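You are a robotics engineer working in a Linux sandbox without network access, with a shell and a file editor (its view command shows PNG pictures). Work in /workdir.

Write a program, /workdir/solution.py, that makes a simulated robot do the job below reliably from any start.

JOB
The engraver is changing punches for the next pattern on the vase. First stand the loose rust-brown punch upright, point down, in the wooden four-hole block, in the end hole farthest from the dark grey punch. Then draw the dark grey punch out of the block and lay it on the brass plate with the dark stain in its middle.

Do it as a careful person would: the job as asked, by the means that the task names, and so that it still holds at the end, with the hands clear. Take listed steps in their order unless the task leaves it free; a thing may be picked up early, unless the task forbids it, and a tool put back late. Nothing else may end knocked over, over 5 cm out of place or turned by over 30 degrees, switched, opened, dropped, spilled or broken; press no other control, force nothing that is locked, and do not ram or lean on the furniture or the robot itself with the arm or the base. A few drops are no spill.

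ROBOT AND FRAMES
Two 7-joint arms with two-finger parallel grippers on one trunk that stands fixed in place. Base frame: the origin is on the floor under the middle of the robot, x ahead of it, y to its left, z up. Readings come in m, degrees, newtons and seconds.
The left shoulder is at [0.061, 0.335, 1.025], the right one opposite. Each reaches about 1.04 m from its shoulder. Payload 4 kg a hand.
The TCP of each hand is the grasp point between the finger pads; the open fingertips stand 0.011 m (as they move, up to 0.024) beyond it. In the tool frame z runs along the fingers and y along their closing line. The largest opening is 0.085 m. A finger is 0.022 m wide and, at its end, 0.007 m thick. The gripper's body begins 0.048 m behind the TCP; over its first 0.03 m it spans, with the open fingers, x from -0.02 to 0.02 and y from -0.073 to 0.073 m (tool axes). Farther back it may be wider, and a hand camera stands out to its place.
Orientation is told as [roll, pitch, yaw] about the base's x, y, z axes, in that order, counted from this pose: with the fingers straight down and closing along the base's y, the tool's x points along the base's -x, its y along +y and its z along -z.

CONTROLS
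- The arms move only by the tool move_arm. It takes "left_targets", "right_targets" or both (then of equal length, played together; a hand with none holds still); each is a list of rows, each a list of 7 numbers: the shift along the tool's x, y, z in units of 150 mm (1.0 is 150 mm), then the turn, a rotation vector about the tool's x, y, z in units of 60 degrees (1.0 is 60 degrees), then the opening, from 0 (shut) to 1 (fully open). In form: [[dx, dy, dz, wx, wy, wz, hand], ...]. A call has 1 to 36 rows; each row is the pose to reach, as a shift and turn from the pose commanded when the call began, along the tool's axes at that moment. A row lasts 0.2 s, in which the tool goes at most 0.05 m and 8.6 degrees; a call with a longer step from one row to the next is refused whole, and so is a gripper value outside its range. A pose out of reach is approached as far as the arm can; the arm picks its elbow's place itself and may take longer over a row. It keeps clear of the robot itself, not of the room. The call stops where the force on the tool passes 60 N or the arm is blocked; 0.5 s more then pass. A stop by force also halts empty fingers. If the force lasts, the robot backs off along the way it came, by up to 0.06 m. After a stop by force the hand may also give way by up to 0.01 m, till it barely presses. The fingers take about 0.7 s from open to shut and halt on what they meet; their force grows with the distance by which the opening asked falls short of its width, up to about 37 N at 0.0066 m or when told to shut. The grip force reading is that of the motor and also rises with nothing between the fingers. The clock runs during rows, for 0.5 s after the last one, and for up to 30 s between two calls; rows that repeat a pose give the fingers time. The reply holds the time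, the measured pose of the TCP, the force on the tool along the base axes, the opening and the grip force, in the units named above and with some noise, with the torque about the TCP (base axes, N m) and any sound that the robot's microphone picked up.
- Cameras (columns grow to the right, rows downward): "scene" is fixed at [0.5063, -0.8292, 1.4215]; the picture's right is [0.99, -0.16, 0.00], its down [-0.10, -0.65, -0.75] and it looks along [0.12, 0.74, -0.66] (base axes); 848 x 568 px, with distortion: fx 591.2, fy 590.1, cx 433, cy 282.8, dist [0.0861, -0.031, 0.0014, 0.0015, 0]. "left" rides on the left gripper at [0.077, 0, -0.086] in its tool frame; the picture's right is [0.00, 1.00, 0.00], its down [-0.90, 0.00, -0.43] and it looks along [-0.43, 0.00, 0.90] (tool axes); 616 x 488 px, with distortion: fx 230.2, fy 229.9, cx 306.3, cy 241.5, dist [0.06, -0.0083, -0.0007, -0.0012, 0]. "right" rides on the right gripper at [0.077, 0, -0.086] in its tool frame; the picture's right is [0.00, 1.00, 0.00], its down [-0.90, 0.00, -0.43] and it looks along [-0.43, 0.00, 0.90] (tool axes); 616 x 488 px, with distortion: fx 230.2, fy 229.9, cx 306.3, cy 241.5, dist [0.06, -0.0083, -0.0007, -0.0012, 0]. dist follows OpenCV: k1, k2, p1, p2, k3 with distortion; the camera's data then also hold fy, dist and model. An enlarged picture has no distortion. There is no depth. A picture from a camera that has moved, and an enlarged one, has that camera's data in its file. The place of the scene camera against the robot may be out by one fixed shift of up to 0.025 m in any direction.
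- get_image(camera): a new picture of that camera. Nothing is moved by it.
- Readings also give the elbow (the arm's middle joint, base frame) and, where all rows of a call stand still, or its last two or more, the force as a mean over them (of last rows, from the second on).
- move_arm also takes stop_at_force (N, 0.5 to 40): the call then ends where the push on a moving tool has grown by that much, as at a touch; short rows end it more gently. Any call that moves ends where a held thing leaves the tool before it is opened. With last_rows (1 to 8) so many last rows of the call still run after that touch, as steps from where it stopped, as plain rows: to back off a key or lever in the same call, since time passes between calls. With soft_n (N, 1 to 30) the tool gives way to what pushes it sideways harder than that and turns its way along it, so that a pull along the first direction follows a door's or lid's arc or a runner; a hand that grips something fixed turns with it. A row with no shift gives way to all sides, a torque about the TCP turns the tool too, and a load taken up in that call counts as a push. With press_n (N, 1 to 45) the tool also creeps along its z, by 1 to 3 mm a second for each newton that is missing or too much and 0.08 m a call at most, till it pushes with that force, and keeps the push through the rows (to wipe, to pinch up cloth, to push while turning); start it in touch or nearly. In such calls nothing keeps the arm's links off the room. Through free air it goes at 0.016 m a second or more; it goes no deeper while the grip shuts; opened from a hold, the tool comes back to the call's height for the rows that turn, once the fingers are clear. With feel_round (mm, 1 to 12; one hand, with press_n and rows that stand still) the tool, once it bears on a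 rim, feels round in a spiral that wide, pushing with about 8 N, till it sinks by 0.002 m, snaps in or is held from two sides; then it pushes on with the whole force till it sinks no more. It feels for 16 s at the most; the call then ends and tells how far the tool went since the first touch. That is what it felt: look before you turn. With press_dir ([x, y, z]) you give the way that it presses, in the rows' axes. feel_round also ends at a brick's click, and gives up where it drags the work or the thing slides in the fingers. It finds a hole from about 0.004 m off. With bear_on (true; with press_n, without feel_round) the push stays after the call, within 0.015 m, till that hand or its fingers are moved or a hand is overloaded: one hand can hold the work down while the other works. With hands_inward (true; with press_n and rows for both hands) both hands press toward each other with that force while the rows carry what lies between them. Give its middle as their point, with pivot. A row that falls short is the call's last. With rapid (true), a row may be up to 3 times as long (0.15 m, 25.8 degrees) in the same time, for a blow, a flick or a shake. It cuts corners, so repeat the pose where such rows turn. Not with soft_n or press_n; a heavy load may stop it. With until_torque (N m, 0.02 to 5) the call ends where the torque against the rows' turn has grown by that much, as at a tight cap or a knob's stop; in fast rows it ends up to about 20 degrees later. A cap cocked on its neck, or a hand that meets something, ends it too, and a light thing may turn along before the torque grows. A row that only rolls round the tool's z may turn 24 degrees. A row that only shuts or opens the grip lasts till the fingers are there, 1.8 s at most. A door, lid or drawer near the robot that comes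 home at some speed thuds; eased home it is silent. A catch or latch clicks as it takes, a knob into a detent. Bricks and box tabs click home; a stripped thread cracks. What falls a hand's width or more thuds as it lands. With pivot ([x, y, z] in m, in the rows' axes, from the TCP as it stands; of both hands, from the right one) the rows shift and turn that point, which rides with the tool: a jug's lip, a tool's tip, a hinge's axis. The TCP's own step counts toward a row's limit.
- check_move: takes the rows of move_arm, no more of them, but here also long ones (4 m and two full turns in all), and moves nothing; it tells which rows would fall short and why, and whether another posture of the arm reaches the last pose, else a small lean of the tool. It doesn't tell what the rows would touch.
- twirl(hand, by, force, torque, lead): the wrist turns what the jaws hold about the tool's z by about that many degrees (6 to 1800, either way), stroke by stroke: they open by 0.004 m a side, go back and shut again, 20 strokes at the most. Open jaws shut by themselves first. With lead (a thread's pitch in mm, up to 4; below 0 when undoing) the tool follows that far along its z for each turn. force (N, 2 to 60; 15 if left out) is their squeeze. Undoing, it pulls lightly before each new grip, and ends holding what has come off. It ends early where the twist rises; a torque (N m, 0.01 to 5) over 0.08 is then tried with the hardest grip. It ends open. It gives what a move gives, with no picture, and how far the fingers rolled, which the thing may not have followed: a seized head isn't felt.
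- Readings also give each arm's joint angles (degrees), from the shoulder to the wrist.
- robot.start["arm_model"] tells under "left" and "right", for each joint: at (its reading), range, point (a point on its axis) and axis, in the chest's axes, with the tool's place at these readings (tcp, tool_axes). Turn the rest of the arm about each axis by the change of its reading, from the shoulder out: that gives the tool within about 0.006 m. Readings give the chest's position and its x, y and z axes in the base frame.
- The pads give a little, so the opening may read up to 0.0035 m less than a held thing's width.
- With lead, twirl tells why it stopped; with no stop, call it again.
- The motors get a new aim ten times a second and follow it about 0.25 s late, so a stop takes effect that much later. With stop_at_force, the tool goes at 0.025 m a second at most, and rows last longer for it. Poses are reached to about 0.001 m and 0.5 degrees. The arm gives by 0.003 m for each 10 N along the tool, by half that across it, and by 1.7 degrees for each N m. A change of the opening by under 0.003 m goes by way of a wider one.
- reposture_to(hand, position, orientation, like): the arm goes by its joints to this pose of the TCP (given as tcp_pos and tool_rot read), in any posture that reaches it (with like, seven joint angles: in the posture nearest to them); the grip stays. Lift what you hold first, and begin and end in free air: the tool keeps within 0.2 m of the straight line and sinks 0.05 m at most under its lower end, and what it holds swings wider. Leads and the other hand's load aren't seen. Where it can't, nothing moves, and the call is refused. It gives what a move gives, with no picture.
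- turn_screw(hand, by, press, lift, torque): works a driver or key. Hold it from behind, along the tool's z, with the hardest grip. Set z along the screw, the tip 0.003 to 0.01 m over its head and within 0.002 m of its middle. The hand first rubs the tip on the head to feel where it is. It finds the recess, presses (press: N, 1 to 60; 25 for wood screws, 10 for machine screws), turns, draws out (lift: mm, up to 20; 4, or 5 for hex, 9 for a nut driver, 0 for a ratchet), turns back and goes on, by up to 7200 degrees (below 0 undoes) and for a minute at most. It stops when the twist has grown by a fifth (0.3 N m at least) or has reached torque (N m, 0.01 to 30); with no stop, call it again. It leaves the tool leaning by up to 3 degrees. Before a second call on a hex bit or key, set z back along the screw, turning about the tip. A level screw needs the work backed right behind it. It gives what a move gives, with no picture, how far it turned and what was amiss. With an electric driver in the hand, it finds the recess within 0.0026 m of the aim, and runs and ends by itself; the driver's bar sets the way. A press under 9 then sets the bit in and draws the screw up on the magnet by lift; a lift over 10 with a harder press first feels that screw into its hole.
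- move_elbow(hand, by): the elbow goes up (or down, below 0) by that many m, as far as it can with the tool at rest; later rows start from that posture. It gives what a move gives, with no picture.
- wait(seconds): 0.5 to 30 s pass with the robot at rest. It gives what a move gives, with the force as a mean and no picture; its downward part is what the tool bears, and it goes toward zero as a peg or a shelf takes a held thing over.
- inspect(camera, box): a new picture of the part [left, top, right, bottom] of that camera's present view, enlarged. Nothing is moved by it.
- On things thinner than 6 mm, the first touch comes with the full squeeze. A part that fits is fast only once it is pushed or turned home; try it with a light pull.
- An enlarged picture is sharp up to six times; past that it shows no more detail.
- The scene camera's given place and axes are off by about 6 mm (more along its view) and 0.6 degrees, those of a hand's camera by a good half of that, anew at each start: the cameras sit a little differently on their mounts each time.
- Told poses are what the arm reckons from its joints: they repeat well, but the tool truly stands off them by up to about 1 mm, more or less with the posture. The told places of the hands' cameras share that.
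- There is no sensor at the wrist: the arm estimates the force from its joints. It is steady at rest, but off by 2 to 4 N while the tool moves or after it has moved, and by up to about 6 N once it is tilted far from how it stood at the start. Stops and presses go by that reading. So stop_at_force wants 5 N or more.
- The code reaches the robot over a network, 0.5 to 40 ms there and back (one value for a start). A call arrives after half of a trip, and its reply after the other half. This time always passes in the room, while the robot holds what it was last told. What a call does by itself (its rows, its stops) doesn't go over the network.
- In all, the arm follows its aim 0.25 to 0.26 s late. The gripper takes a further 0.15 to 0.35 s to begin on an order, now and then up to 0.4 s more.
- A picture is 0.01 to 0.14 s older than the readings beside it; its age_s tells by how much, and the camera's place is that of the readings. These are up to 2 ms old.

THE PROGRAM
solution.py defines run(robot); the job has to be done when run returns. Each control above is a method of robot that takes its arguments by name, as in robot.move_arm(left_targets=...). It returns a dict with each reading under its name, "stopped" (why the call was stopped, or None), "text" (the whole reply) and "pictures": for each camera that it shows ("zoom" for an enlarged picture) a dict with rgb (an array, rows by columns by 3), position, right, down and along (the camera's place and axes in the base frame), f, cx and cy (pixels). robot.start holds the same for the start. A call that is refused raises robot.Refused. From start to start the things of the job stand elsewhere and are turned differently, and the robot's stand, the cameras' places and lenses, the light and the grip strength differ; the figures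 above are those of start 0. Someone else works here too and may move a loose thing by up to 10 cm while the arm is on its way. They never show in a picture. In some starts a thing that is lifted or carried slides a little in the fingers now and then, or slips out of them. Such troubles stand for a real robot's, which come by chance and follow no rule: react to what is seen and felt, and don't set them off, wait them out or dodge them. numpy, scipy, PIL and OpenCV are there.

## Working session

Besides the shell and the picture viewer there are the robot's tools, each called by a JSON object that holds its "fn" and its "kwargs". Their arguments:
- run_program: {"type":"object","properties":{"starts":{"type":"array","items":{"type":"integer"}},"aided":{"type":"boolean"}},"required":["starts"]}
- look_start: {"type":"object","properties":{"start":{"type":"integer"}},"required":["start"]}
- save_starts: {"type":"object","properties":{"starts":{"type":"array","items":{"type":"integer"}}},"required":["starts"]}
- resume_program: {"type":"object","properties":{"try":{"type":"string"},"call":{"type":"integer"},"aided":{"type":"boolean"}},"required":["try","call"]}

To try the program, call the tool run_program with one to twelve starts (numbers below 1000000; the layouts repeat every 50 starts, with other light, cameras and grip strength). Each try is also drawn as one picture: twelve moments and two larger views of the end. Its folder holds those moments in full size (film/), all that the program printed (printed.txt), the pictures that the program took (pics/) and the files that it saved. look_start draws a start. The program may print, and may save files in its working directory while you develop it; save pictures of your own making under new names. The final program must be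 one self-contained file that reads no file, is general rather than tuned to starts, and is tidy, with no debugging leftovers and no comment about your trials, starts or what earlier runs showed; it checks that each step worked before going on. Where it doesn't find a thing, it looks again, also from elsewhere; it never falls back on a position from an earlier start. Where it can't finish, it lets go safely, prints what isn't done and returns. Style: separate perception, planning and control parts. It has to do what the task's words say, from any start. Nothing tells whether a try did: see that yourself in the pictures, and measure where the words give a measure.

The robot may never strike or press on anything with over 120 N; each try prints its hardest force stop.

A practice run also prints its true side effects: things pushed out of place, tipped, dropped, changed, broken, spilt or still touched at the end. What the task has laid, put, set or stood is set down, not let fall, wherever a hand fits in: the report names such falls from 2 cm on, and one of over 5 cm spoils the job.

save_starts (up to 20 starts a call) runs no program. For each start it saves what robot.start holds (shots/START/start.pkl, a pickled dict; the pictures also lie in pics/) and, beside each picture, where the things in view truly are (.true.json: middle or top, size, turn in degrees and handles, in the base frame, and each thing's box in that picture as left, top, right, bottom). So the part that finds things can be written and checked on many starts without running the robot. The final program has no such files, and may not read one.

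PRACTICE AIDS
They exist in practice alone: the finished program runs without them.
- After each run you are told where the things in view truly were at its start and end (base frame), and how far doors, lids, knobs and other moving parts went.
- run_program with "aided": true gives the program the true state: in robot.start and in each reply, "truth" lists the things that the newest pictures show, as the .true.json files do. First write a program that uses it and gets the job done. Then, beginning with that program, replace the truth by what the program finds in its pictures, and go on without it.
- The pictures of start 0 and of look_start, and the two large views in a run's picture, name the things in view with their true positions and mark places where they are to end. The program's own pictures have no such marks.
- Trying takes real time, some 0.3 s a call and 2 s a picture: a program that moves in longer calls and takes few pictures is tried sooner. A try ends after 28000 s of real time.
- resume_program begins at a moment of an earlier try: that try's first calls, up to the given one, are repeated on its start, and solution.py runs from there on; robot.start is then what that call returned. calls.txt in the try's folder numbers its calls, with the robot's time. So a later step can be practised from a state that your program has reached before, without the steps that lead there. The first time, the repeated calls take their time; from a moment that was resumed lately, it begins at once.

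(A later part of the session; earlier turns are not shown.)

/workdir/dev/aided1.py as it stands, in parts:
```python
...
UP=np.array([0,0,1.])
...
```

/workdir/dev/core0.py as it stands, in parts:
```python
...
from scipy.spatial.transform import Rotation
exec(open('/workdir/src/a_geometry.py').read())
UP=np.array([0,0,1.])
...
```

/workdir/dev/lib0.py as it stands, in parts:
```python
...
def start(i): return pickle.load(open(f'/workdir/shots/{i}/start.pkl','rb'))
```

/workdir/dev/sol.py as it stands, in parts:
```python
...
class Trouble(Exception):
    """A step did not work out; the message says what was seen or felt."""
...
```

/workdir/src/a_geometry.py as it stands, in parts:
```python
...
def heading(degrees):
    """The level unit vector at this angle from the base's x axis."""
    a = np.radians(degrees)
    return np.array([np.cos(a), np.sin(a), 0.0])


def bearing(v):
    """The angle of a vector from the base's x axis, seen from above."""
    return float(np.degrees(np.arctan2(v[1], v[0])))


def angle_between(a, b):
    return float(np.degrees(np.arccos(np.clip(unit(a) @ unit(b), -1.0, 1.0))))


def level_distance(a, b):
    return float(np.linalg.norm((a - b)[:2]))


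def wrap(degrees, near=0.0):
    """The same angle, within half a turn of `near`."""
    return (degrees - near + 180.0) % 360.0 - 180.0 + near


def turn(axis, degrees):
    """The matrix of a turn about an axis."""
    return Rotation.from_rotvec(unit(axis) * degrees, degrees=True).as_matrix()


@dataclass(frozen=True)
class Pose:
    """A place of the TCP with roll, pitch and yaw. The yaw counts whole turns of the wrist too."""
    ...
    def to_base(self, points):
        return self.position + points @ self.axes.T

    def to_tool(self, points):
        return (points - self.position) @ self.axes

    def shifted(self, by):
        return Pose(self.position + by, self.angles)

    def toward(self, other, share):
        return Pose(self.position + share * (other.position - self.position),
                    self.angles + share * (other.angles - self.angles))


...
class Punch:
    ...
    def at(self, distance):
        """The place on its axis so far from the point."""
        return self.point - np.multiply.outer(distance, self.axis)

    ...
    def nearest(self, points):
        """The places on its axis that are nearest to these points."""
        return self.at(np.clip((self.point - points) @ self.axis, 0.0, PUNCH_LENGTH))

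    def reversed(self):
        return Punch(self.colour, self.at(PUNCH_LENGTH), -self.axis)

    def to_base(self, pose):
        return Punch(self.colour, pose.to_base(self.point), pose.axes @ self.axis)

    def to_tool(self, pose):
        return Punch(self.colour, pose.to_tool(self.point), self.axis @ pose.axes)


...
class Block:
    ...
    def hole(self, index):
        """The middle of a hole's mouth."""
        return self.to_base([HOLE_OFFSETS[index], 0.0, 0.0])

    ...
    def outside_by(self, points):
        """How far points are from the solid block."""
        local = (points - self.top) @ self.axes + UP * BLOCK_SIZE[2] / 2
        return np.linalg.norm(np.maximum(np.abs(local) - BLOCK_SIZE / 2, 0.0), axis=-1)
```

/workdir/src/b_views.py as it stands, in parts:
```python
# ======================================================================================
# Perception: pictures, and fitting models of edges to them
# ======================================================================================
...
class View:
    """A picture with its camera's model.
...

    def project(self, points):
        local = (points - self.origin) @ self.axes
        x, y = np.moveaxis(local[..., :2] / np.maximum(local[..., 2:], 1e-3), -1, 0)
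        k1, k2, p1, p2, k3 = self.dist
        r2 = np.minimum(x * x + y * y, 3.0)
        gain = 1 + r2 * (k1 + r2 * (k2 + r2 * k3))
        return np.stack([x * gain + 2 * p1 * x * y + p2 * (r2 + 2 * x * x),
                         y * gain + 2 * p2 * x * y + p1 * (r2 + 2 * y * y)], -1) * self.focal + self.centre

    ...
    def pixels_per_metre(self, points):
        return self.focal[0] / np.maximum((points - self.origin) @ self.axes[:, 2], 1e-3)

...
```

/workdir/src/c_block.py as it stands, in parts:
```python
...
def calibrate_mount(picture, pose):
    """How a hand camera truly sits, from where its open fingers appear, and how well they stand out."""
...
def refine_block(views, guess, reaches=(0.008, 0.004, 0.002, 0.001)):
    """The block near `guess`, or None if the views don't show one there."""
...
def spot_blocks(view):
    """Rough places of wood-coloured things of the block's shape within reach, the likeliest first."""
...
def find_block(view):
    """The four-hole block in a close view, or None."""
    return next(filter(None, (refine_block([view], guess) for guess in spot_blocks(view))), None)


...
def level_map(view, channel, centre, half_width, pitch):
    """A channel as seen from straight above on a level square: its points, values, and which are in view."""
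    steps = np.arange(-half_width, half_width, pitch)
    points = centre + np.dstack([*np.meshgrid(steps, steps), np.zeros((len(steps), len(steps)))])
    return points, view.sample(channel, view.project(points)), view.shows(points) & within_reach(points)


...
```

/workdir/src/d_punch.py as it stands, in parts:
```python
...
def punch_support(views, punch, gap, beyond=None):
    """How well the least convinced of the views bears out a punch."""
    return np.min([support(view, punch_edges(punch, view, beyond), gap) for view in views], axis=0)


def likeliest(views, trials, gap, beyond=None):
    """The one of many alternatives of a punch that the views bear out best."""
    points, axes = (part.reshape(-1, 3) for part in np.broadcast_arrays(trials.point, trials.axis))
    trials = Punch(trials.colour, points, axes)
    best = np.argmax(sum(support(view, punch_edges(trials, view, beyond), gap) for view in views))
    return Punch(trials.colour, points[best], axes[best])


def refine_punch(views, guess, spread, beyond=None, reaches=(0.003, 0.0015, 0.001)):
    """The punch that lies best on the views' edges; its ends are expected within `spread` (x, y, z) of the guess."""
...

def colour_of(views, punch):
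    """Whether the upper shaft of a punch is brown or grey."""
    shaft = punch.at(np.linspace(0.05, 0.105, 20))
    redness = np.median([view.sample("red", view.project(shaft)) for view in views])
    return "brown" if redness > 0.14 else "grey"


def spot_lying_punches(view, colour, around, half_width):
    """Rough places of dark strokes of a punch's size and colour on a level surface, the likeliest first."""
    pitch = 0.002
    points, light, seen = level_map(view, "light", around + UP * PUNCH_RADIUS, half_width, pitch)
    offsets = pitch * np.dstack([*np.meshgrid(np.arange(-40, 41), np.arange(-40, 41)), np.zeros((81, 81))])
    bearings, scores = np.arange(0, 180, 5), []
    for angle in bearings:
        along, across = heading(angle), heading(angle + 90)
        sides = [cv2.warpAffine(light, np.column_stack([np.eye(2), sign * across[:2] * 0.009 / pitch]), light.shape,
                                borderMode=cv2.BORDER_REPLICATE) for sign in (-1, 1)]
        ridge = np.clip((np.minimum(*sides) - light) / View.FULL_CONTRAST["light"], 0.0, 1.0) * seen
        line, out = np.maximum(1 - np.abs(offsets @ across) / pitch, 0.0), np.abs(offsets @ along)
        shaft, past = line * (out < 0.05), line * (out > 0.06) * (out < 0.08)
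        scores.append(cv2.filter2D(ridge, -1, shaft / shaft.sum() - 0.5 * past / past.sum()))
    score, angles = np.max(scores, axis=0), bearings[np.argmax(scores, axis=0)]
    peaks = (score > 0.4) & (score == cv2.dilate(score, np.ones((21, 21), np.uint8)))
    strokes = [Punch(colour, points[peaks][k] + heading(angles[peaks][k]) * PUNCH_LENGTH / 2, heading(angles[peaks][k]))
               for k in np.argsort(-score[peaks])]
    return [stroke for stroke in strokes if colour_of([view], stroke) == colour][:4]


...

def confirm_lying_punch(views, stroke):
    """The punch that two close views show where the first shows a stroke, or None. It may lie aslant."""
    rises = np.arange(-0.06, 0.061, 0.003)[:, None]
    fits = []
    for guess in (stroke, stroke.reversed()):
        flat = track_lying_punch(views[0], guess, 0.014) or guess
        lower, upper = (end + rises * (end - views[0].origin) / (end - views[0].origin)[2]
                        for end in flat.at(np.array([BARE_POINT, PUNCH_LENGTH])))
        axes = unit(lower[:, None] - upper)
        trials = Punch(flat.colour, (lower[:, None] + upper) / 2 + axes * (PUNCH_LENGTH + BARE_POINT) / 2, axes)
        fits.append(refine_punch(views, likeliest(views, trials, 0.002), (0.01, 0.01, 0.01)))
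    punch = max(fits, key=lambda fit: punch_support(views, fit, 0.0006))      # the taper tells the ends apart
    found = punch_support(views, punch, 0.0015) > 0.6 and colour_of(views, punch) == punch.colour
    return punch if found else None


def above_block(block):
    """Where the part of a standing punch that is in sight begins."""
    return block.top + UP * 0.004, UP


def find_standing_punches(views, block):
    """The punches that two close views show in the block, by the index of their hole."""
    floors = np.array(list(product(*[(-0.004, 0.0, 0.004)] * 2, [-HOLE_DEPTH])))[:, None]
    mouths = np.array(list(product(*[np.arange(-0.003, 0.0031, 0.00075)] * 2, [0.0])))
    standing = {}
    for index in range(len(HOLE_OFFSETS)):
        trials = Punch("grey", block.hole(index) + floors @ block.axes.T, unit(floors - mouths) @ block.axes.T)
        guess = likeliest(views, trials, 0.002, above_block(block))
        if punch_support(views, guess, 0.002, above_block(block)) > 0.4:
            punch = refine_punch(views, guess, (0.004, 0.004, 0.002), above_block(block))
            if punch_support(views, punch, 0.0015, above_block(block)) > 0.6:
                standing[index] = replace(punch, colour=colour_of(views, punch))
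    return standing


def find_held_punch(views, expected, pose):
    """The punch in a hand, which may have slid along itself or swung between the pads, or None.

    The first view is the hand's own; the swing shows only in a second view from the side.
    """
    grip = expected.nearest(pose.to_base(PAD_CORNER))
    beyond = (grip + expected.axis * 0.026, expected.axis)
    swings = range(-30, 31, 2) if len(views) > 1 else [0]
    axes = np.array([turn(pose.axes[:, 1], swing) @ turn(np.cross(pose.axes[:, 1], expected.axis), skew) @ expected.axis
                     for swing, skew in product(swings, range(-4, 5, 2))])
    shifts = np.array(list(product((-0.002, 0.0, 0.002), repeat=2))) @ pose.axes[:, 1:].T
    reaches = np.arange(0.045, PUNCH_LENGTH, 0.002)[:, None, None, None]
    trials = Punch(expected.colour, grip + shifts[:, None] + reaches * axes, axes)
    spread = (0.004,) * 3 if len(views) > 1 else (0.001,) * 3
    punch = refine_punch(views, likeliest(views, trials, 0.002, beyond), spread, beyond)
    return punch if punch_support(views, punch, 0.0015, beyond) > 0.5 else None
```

View /workdir/dev/m0.png

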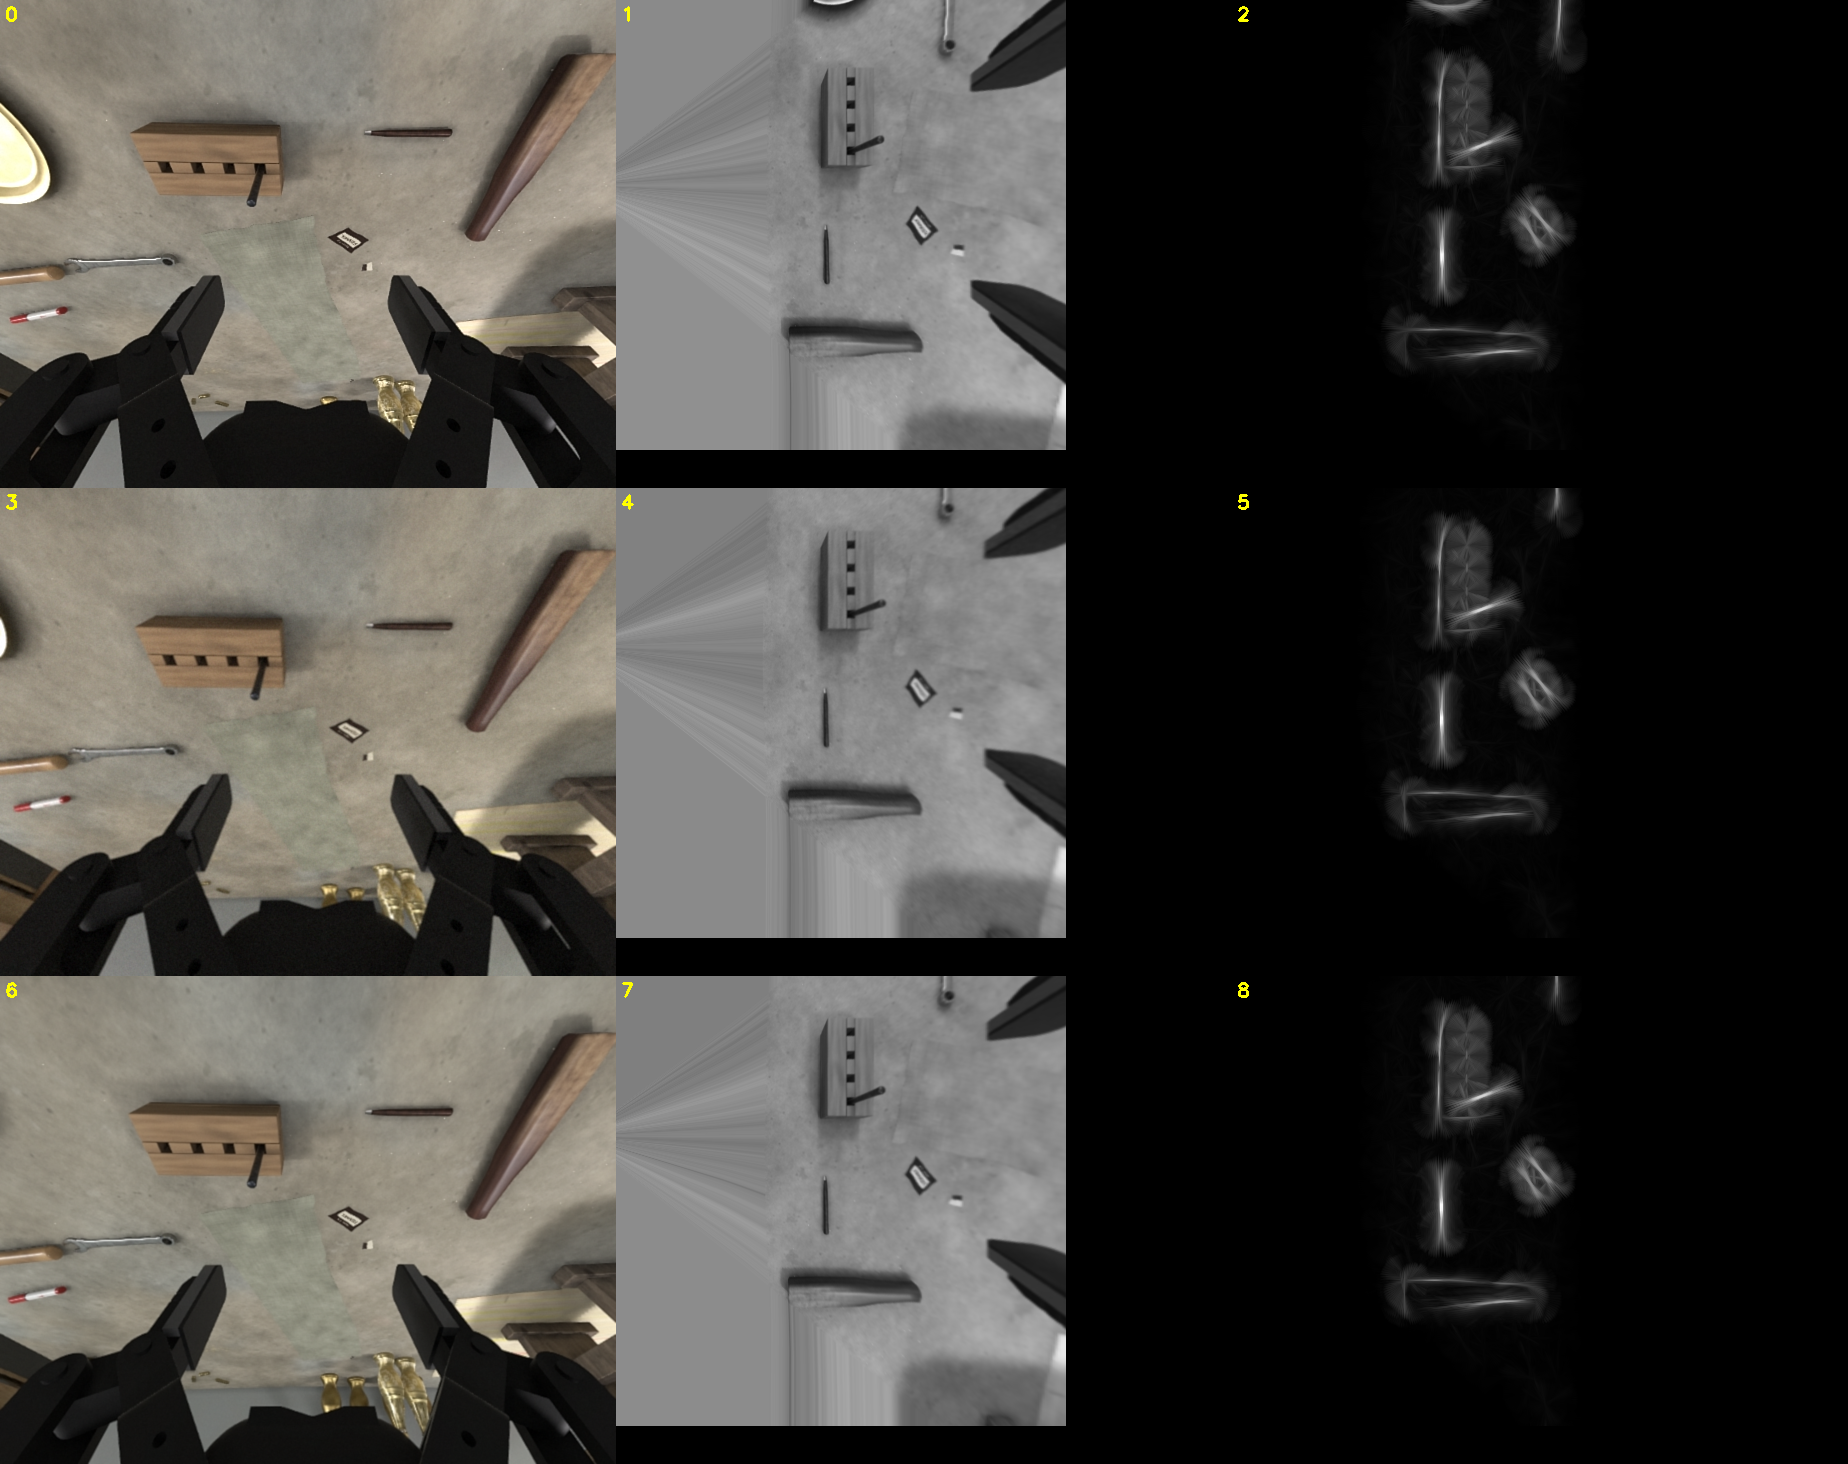

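```bash
cd /workdir && python3 - <<'P'
s=open('src/d_punch.py').read()
s=s.replace('redness > 0.14','redness > 0.10')
a=s.index('    strokes = [Punch(colour, points[peaks]'); b=s.index('def confirm_lying_punch')
s=s[:a]+'''    strokes = []
    for middle, axis, strength in zip(points[peaks], map(heading, angles[peaks]), score[peaks]):
        stroke = Punch(colour, middle + axis * PUNCH_LENGTH / 2, axis)
        if all(level_distance(middle, other.middle) > 0.03 for _, other in strokes):
            strokes.append((strength - 0.3 * (colour_of([view], stroke) != colour), stroke))
    return [stroke for strength, stroke in sorted(strokes, key=lambda pair: -pair[0]) if strength > 0.4]


def track_lying_punch(view, guess, within=0.008):
    """The punch near `guess`, at the same height and pointing the same way, or None."""
    steps = np.arange(-within, within + 1e-6, 0.002)
    shifts = np.array(list(product(steps, steps, [0.0])))
    axes = np.array([turn(UP, angle) @ guess.axis for angle in range(-6, 7, 2)])
    trials = Punch(guess.colour, guess.middle + shifts[:, None] + axes * PUNCH_LENGTH / 2, axes)
    return settle_punch([view], likeliest([view], trials, 0.002), (0.01, 0.01, 0.0002))


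'''+s[b:]
s=s.replace('''def colour_of(''','''def settle_punch(views, guess, spread, beyond=None):
    """The refined punch, or None if the views don't bear it out."""
    punch = refine_punch(views, guess, spread, beyond)
    return punch if punch_support(views, punch, 0.0015, beyond) > 0.55 else None


def colour_of(''')
s=s.replace('''        if punch_support(views, guess, 0.002, above_block(block)) > 0.4:
            punch = refine_punch(views, guess, (0.004, 0.004, 0.002), above_block(block))
            if punch_support(views, punch, 0.0015, above_block(block)) > 0.6:
                standing[index] = replace(punch, colour=colour_of(views, punch))
    return standing
''','''        punch = settle_punch(views, guess, (0.004, 0.004, 0.002), above_block(block))
        if punch is not None:
            standing[index] = replace(punch, colour=colour_of(views, punch))
    return standing


def track_standing_punch(view, guess, block):
    """The punch a little to the left or right of `guess`, or None."""
    shifts = np.outer(np.arange(-0.006, 0.0061, 0.001), view.axes[:, 0])
    guess = likeliest([view], guess.shifted(shifts), 0.002, above_block(block))
    return settle_punch([view], guess, (0.001, 0.001, 0.001), above_block(block))
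''')
s=s.replace('''    punch = refine_punch(views, likeliest(views, trials, 0.002, beyond), spread, beyond)
    return punch if punch_support(views, punch, 0.0015, beyond) > 0.5 else None
''','''    return settle_punch(views, likeliest(views, trials, 0.002, beyond), spread, beyond)
''')
open('src/d_punch.py','w').write(s)

s=open('src/a_geometry.py').read()
s=s.replace('''    def reversed(self):''','''    def shifted(self, by):
        return Punch(self.colour, self.point + by, self.axis)

    def reversed(self):''')
s=s.replace('''    def toward(self, other, share):''','''    def backed(self, distance):
        """Drawn back along the fingers."""
        return self.shifted(-self.axes[:, 2] * distance)

    def raised_to(self, height):
        return self.shifted(UP * max(height - self.position[2], 0.0))

    def toward(self, other, share):''')
s=s.replace('''@dataclass(frozen=True)
class Pose:''','''def first(things):
    """The first of these that is not None, or None."""
    return next((thing for thing in things if thing is not None), None)


@dataclass(frozen=True)
class Pose:''')
open('src/a_geometry.py','w').write(s)

s=open('src/b_views.py').read()
s=s.replace('''    def project(self, points):''','''    def shifted(self, by):
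        """The same picture, taken to be from a slightly different place."""
        return View({**self.picture, "position": self.picture["position"] + by}, self.mount, self.clear_slope)

    def project(self, points):''')
open('src/b_views.py','w').write(s)

s=open('src/c_block.py').read()
s=s.replace("return next(filter(None, (refine_block([view], guess) for guess in spot_blocks(view))), None)","return first(refine_block([view], guess) for guess in spot_blocks(view))")
s+='''

def find_free_places(view, around):
    """Places near one on the bench where it is bare for a punch's length across, the nearest first."""
    pitch = 0.005
    points, light, seen = level_map(view, "light", around, 0.25, pitch)
    if not seen.any():
        return []
    even = cv2.morphologyEx(light, cv2.MORPH_GRADIENT, np.ones((3, 3), np.uint8)) < 0.2
    bare = seen & even & (np.abs(light - np.median(light[seen])) < 0.35)
    room = pitch * cv2.distanceTransform(np.pad(bare, 1).astype(np.uint8), cv2.DIST_L2, 5)[1:-1, 1:-1]
    places = points[::3, ::3][room[::3, ::3] > PUNCH_LENGTH / 2 + 0.01]
    return sorted(places, key=lambda place: level_distance(place, around))
'''
open('src/c_block.py','w').write(s)
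P
cat > src/e_plan.py <<'E'
# ======================================================================================
# Planning
# ======================================================================================

SLANT = 30.0            # of the hand along a punch that is to be stood up or drawn out
GRIP_AT = 0.076         # from the point: near the centre of weight, and clear of the block
WRIST_REACH = 0.715     # from the shoulder
TRAVEL_HEIGHT = 0.25    # over the bench: a punch that hangs from the hand clears one in the block
WORK_OPENING = 0.024
OUTWARD = {"left": 1.0, "right": -1.0}


@dataclass
class World:
    """What has been seen so far."""
    safe_height: float
    block: Block = None
    standing: dict = field(default_factory=dict)    # the punches in the block, by hole
    plate: np.ndarray = None

    def room_around(self, points, ignoring=None):
        """How far points are from the bench, the block, the plate's rim and the punches in the block."""
        rooms = [points[:, 2] - self.block.bench, self.block.outside_by(points)]
        rooms += [np.linalg.norm(points - punch.nearest(points), axis=1) - PUNCH_RADIUS
                  for punch in self.standing.values() if punch is not ignoring]
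        if self.plate is not None:
            off = points - self.plate - UP * PLATE_HEIGHT
            rooms.append(np.hypot(np.linalg.norm(off[:, :2], axis=1) - PLATE_RADIUS, off[:, 2]))
        return np.min(rooms, axis=0)


class Grasp(NamedTuple):
    side: str
    pose: Pose
    opening: float
    held: Punch         # in the tool frame


def hand_balls(opening):
    """Balls that cover the hand and its camera: their centres in the tool frame, and their radii."""
    balls = [(*HAND_CAMERA, 0.03), (0.04, 0.0, -0.1, 0.03)] + [(0.0, 0.0, z, 0.045) for z in (-0.1, -0.16, -0.22)]
    for side in (-1.0, 1.0):
        balls += [(x, side * (opening / 2 + 0.004), 0.018, 0.005) for x in (-0.006, 0.006)]
        balls += [(0.0, side * (opening / 2 + 0.006), 0.0, 0.011), (0.0, side * (opening / 2 + 0.014), -0.022, 0.015),
                  (0.0, side * (opening / 4 + 0.036), -0.055, 0.021)]
    balls = np.array(balls)
    return balls[:, :3], balls[:, 3]


def wrist_offset(side, pose):
    return pose.to_base(WRIST) - SHOULDERS[side]


def feasible(side, pose, opening, world, ignoring=None):
    """Whether the arm is long enough for a pose, and the hand fits in there just before it touches down."""
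    if np.linalg.norm(wrist_offset(side, pose)) > WRIST_REACH:
        return False
    centres, radii = hand_balls(opening)
    return np.min(world.room_around(pose.to_base(centres) + UP * 0.006, ignoring) - radii) > 0.002


def drawn_in(side, pose):
    """The pose, moved toward the shoulder at the same height if the arm is too short for it."""
    offset = wrist_offset(side, pose)
    level, most = np.linalg.norm(offset[:2]), np.sqrt(max(WRIST_REACH ** 2 - offset[2] ** 2, 0.01))
    return pose if level <= most else pose.shifted(offset * [1, 1, 0] * (most / level - 1))


def usable_yaw(side, yaw):
    """The same yaw, counted within the turns that this wrist can make."""
    return wrap(yaw, 145.0 * OUTWARD[side])


def line(start, goal, step=0.035):
    """Poses along a straight way, close enough together for the arm's rows."""
    count = max(np.linalg.norm(goal.position - start.position) / step, np.linalg.norm(goal.angles - start.angles) / 6.5)
    return [start.toward(goal, share) for share in np.linspace(0, 1, max(int(np.ceil(count)), 1) + 1)[1:]]


def route(side, start, goal, safe_height):
    """Poses that lead up, across and down to the goal."""
    corners = [start, start.raised_to(safe_height), goal.raised_to(safe_height), goal]
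    return [drawn_in(side, pose) for a, b in zip(corners, corners[1:]) for pose in line(a, b, 0.028)]


def viewpoint(target, distance, pitch, yaw):
    """The pose that has a target in the middle of what the hand's camera sees past the fingers."""
    return Pose(target - Pose(np.zeros(3), np.array([0.0, pitch, yaw])).to_base(HAND_CAMERA + UP * distance),
                np.array([0.0, pitch, yaw]))


def overview(side, target, elevation, safe_height):
    """A pose for looking at a target from the robot's side and from above."""
    yaw = bearing(target - SHOULDERS[side]) + 40.0 * OUTWARD[side]
    return drawn_in(side, viewpoint(target, 0.33, elevation - 90.0, yaw).raised_to(safe_height))


def side_view(side, target, other_yaw):
    """A pose for looking at a target across the other hand, which points at it with this yaw."""
    azimuth = other_yaw - 65.0 * OUTWARD[side]
    return drawn_in(side, viewpoint(target, 0.36, 55.0, usable_yaw(side, azimuth + 180.0)))


def holding(colour, slant, depth, backwards=False):
    """A punch in the tool frame, `depth` inside the leading corner of pads that are slanted along it."""
    along, _, ahead = turn((0, 1, 0), -slant).T
    axis = -along if backwards else along
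    return Punch(colour, PAD_CORNER - ahead * depth + axis * GRIP_AT, axis)


def pose_for(held, punch, angles):
    """The pose nearest to these angles that brings a held punch to where `punch` is."""
    rough = Pose(np.zeros(3), np.asarray(angles, float))
    axis = rough.axes @ held.axis
    swing = turn(np.cross(axis, punch.axis), angle_between(axis, punch.axis))
    roll, pitch, yaw = Rotation.from_matrix(swing @ rough.axes @ FINGERS_DOWN).as_euler("xyz", degrees=True)
    pose = Pose(np.zeros(3), np.array([roll, pitch, wrap(yaw, angles[2])]))
    return pose.shifted(punch.point - pose.to_base(held.point))


def level_pose(side, held, punch):
    """The pose that brings a held punch to where a lying one is, with the camera on top."""
    way = np.sign(held.axis[0])
    slant = np.degrees(np.arctan2(way * held.axis[2], way * held.axis[0]))
    return pose_for(held, punch, (0.0, slant, usable_yaw(side, bearing(way * punch.axis) + 180.0)))


def upright_poses(side, held, punch):
    """Poses that bring a held punch to where a standing one is, the easiest on the wrist first."""
    slant = np.degrees(np.arctan2(held.axis[2], held.axis[0]))
    return [pose_for(held, punch, (0.0, slant - 90.0, yaw * OUTWARD[side]))
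            for yaw in (12, 24, 0, 36, -12, 50, -24, 65, 80)]


def in_hole(colour, block, hole, height=-HOLE_DEPTH):
    """A punch upright over a hole, with its point this high over the mouth."""
    return Punch(colour, block.hole(hole) + UP * height, -UP)


def laid_at(colour, place, point_bearing):
    """A punch lying with its middle on a place."""
    axis = heading(point_bearing)
    return Punch(colour, place + UP * PUNCH_RADIUS + axis * PUNCH_LENGTH / 2, axis)


def stand_poses(side, held, world, hole):
    """Poses in which the hand stands what it holds in a hole. None if it is not held fit for that."""
    if held.axis[0] < 0 or not 0.25 < held.axis[2] < 0.75 or (held.point - PAD_CORNER) @ held.axis < 0.064:
        return []
    poses = upright_poses(side, held, in_hole(held.colour, world.block, hole))
    return [pose for pose in poses if feasible(side, pose, WORK_OPENING, world, world.standing.get(hole))]


def lay_poses(side, held, world, place):
    """Poses in which the hand lays what it holds on a place, the easiest on the arm first."""
    poses = [level_pose(side, held, laid_at(held.colour, place, angle)) for angle in range(0, 360, 15)]
    return sorted((pose for pose in poses if feasible(side, pose, WORK_OPENING, world)),
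                  key=lambda pose: abs(pose.angles[2] - 110.0 * OUTWARD[side])
                  + 1500.0 * max(np.linalg.norm(wrist_offset(side, pose)) - 0.65, 0.0))


def lying_grasps(punch, world, skews=(0, 5, -5, 10, -10, 18, -18, 28, -28, 40, -40)):
    """Ways to pick up a lying punch. Pads that come down askew turn it as they shut, and reach farther."""
    for skew, (slant, backwards), side in product(skews, product((SLANT, 0.0, 50.0), (False, True)), OUTWARD):
        held = holding(punch.colour, slant, PUNCH_RADIUS, backwards)
        axis = turn(UP, skew) @ punch.axis
        pose = level_pose(side, held, Punch(punch.colour, punch.at(GRIP_AT) + axis * GRIP_AT, axis))
        opening = WORK_OPENING + 0.0002 * abs(skew)
        if feasible(side, pose, opening, world):
            yield Grasp(side, pose, opening, held)


def standing_grasps(punch, world):
    """Ways to take hold of a punch in the block."""
    held = holding(punch.colour, SLANT, 0.007)
    for side in OUTWARD:
        for pose in upright_poses(side, held, punch):
            if feasible(side, pose, 1.5 * WORK_OPENING, world, punch):
                yield Grasp(side, pose, 1.5 * WORK_OPENING, held)


def handy_lay_poses(side, held, world, places, delivers):
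    """Poses that lay a held punch on a free place so that the next grasp of it `delivers`."""
    for place in places:
        for pose in lay_poses(side, held, world, place):
            laid = held.to_base(pose)
            if all(any(map(delivers, lying_grasps(laid, world, [skew]))) for skew in (-5, 5)):
                yield pose
                break
E
cat > src/f_arm.py <<'E'
# ======================================================================================
# Control
# ======================================================================================

class Arm:
    """One arm with its gripper and its camera."""
    ROWS_PER_CALL = 36
    TOUCH_FORCE = 6.0
    FINGERS_SLOPE = 0.08

    def __init__(self, robot, side):
        self.robot, self.side = robot, side
        self.opening = FULL_OPENING
        self.load = None                # the punch in the hand, in the tool frame
        self.mount, self.mount_support = np.zeros(6), 0.5
        forearm = np.subtract(robot.start[f"{side}_tcp_pos"], robot.start[f"{side}_elbow"])
        wrist_roll = robot.start[f"{side}_joint angles"][6]
        self.note(robot.start, bearing(forearm) + OUTWARD[side] * (180.0 - wrist_roll))

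    def note(self, reply, rough_yaw):
        roll, pitch, yaw = reply[f"{self.side}_tool_rot"]
        self.pose = Pose(np.array(reply[f"{self.side}_tcp_pos"]), np.array([roll, pitch, wrap(yaw, rough_yaw)]))
        self.width = reply[f"{self.side}_grip_width"]
        self.force = np.array(reply[f"{self.side}_ft_force"])

    def rows(self, poses):
        turns = Rotation.from_matrix([self.pose.axes.T @ pose.axes for pose in poses]).as_rotvec(degrees=True)
        rows = [[*self.pose.to_tool(pose.position) / 0.15, *rotvec / 60.0, self.opening / FULL_OPENING]
                for pose, rotvec in zip(poses, turns)]
        return {f"{self.side}_targets": np.array(rows).tolist()}

    def can_follow(self, poses):
        samples = np.unique(np.linspace(0, len(poses) - 1, self.ROWS_PER_CALL).round().astype(int))
        try:
            return "fall short" not in self.robot.check_move(**self.rows([poses[k] for k in samples]))["text"]
        except self.robot.Refused:
            return False

    def follow(self, poses, **options):
        """Move through poses. Returns why the arm stopped on the way, or None."""
        for begin in range(0, len(poses), self.ROWS_PER_CALL):
            part = poses[begin:begin + self.ROWS_PER_CALL]
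            try:
                reply = self.robot.move_arm(**self.rows(part), **options)
            except self.robot.Refused as refusal:
                raise Trouble(f"the {self.side} arm refused a move: {refusal}") from None
            self.note(reply, part[len(part) // 2].angles[2])
            if self.load is not None and self.width < PUNCH_RADIUS:
                raise Trouble(f"the {self.load.colour} punch slipped out of the {self.side} hand")
            if reply["stopped"]:
                return reply["stopped"]
            if np.linalg.norm(self.pose.position - part[-1].position) > 0.012:
                raise Trouble(f"the {self.side} arm fell short of a pose")
        return None

    def move(self, poses, **options):
        """Move through poses where nothing should be in the way."""
        stopped = self.follow(poses, **options)
        if stopped:
            raise Trouble(f"the {self.side} arm was stopped: {stopped}")

    def travel(self, goal, safe_height):
        self.move(route(self.side, self.pose, goal, safe_height))

    def slide(self, goal, step=0.02):
        self.move([drawn_in(self.side, pose) for pose in line(self.pose, goal, step)])

    def ease(self, goal):
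        """Move slowly in a straight line, ready to stop at anything in the way."""
        self.move(line(self.pose, goal, 0.005), stop_at_force=2 * self.TOUCH_FORCE)

    def touch_down(self, distance):
        """Lower the hand till it or its load touches, and take the push off again. Returns whether it did."""
        free = self.force[2]
        self.follow(line(self.pose, self.pose.shifted(-UP * distance), 0.002), stop_at_force=self.TOUCH_FORCE)
        return self.force[2] - free

    def set_opening(self, opening):
        self.opening = opening
        self.move([self.pose] * 3)

    def look(self):
        """A wide view. While the fingers are fully open it also shows how the camera sits."""
        picture = self.robot.get_image(camera=self.side)["pictures"][self.side]
        if self.width > FULL_OPENING - 0.001 and self.mount_support < 0.95:
            mount, mount_support = calibrate_mount(picture, self.pose)
            if mount_support > self.mount_support:
                self.mount, self.mount_support = mount, mount_support
        self.lens = picture
        return View(picture, self.mount, self.FINGERS_SLOPE)

    def zoom(self, points, margin):
        """An enlarged view of these points and a margin round them."""
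        lens = View({**self.lens, **camera_place(self.pose)})
        pixels, size = lens.project(points), np.array(lens.rgb.shape[1::-1])
        needed = np.ptp(pixels, axis=0) + 2 * margin * lens.pixels_per_metre(points).max()
        half = size * np.clip(np.max(needed / size), 0.2, 0.95) / 2
        middle = np.clip((pixels.min(axis=0) + pixels.max(axis=0)) / 2, half, size - half)
        box = np.concatenate([middle - half, middle + half]).round().astype(int).tolist()
        return View(self.robot.inspect(camera=self.side, box=box)["pictures"]["zoom"], self.mount, self.FINGERS_SLOPE)
E
grep -n "stopped\|fall short\|reach" runs/003_start4/printed.txt | head -30; cat runs/003_start4/calls.txt | head -60
```

```text
4:every row is in reach
7:left t 12.6 err [0.3 0.4 9.6] [-0.1 -0.1 -0.3] stop stopped in row 8 (left hand): the force on the tool changed by as much F [0.2, 0.5, 0.3] w 0.0299 q [-20.9, 69.0, -29.7, 64.6, -8.3, 55.5, 104.2] []
17:left t 24.5 err [ 0.7 -0.  43. ] [ 0.  -0.2  0. ] stop stopped in row 9 (left hand): the force on the tool changed by as much F [-0.5, -0.6, 2.7] w 0.0091 q [54.5, 53.6, 13.2, 87.4, 103.7, 22.7, 43.6] []
36:right t 52.3 err [ 0.3  0.9 12.9] [-0.2 -0.2  0. ] stop stopped in row 9 (right hand): the force on the tool changed by as muc F [-2.2, 2.8, 1.1] w 0.0096 q [-54.7, 62.8, -44.1, 98.8, 12.7, 19.3, 66.9] []
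1 1.9 s move_arm
2 2.0 s get_image
3 4.4 s move_arm
4 4.4 s get_image
5 4.5 s inspect
6 5.6 s move_arm
7 5.6 s check_move
8 9.2 s move_arm
9 9.2 s get_image
10 9.2 s inspect
11 10.4 s move_arm
12 10.4 s get_image
13 12.6 s move_arm
14 13.3 s move_arm
15 14.7 s move_arm
16 16.4 s move_arm
17 16.4 s inspect
18 21.0 s move_arm
19 21.0 s get_image
20 22.2 s move_arm
21 22.2 s get_image
22 22.2 s inspect
23 24.5 s move_arm
24 24.6 s get_image
25 25.7 s move_arm
26 27.0 s move_arm
27 27.0 s get_image
28 30.4 s move_arm
29 34.5 s move_arm
30 34.5 s get_image
31 36.4 s move_arm
32 36.5 s get_image
33 36.5 s inspect
34 38.0 s move_arm
35 39.3 s move_arm
36 42.0 s move_arm
37 42.1 s inspect
38 45.2 s move_arm
39 48.3 s move_arm
40 48.4 s get_image
41 49.9 s move_arm
42 49.9 s get_image
43 52.3 s move_arm
44 53.5 s move_arm
45 55.1 s move_arm
46 55.2 s get_image
```

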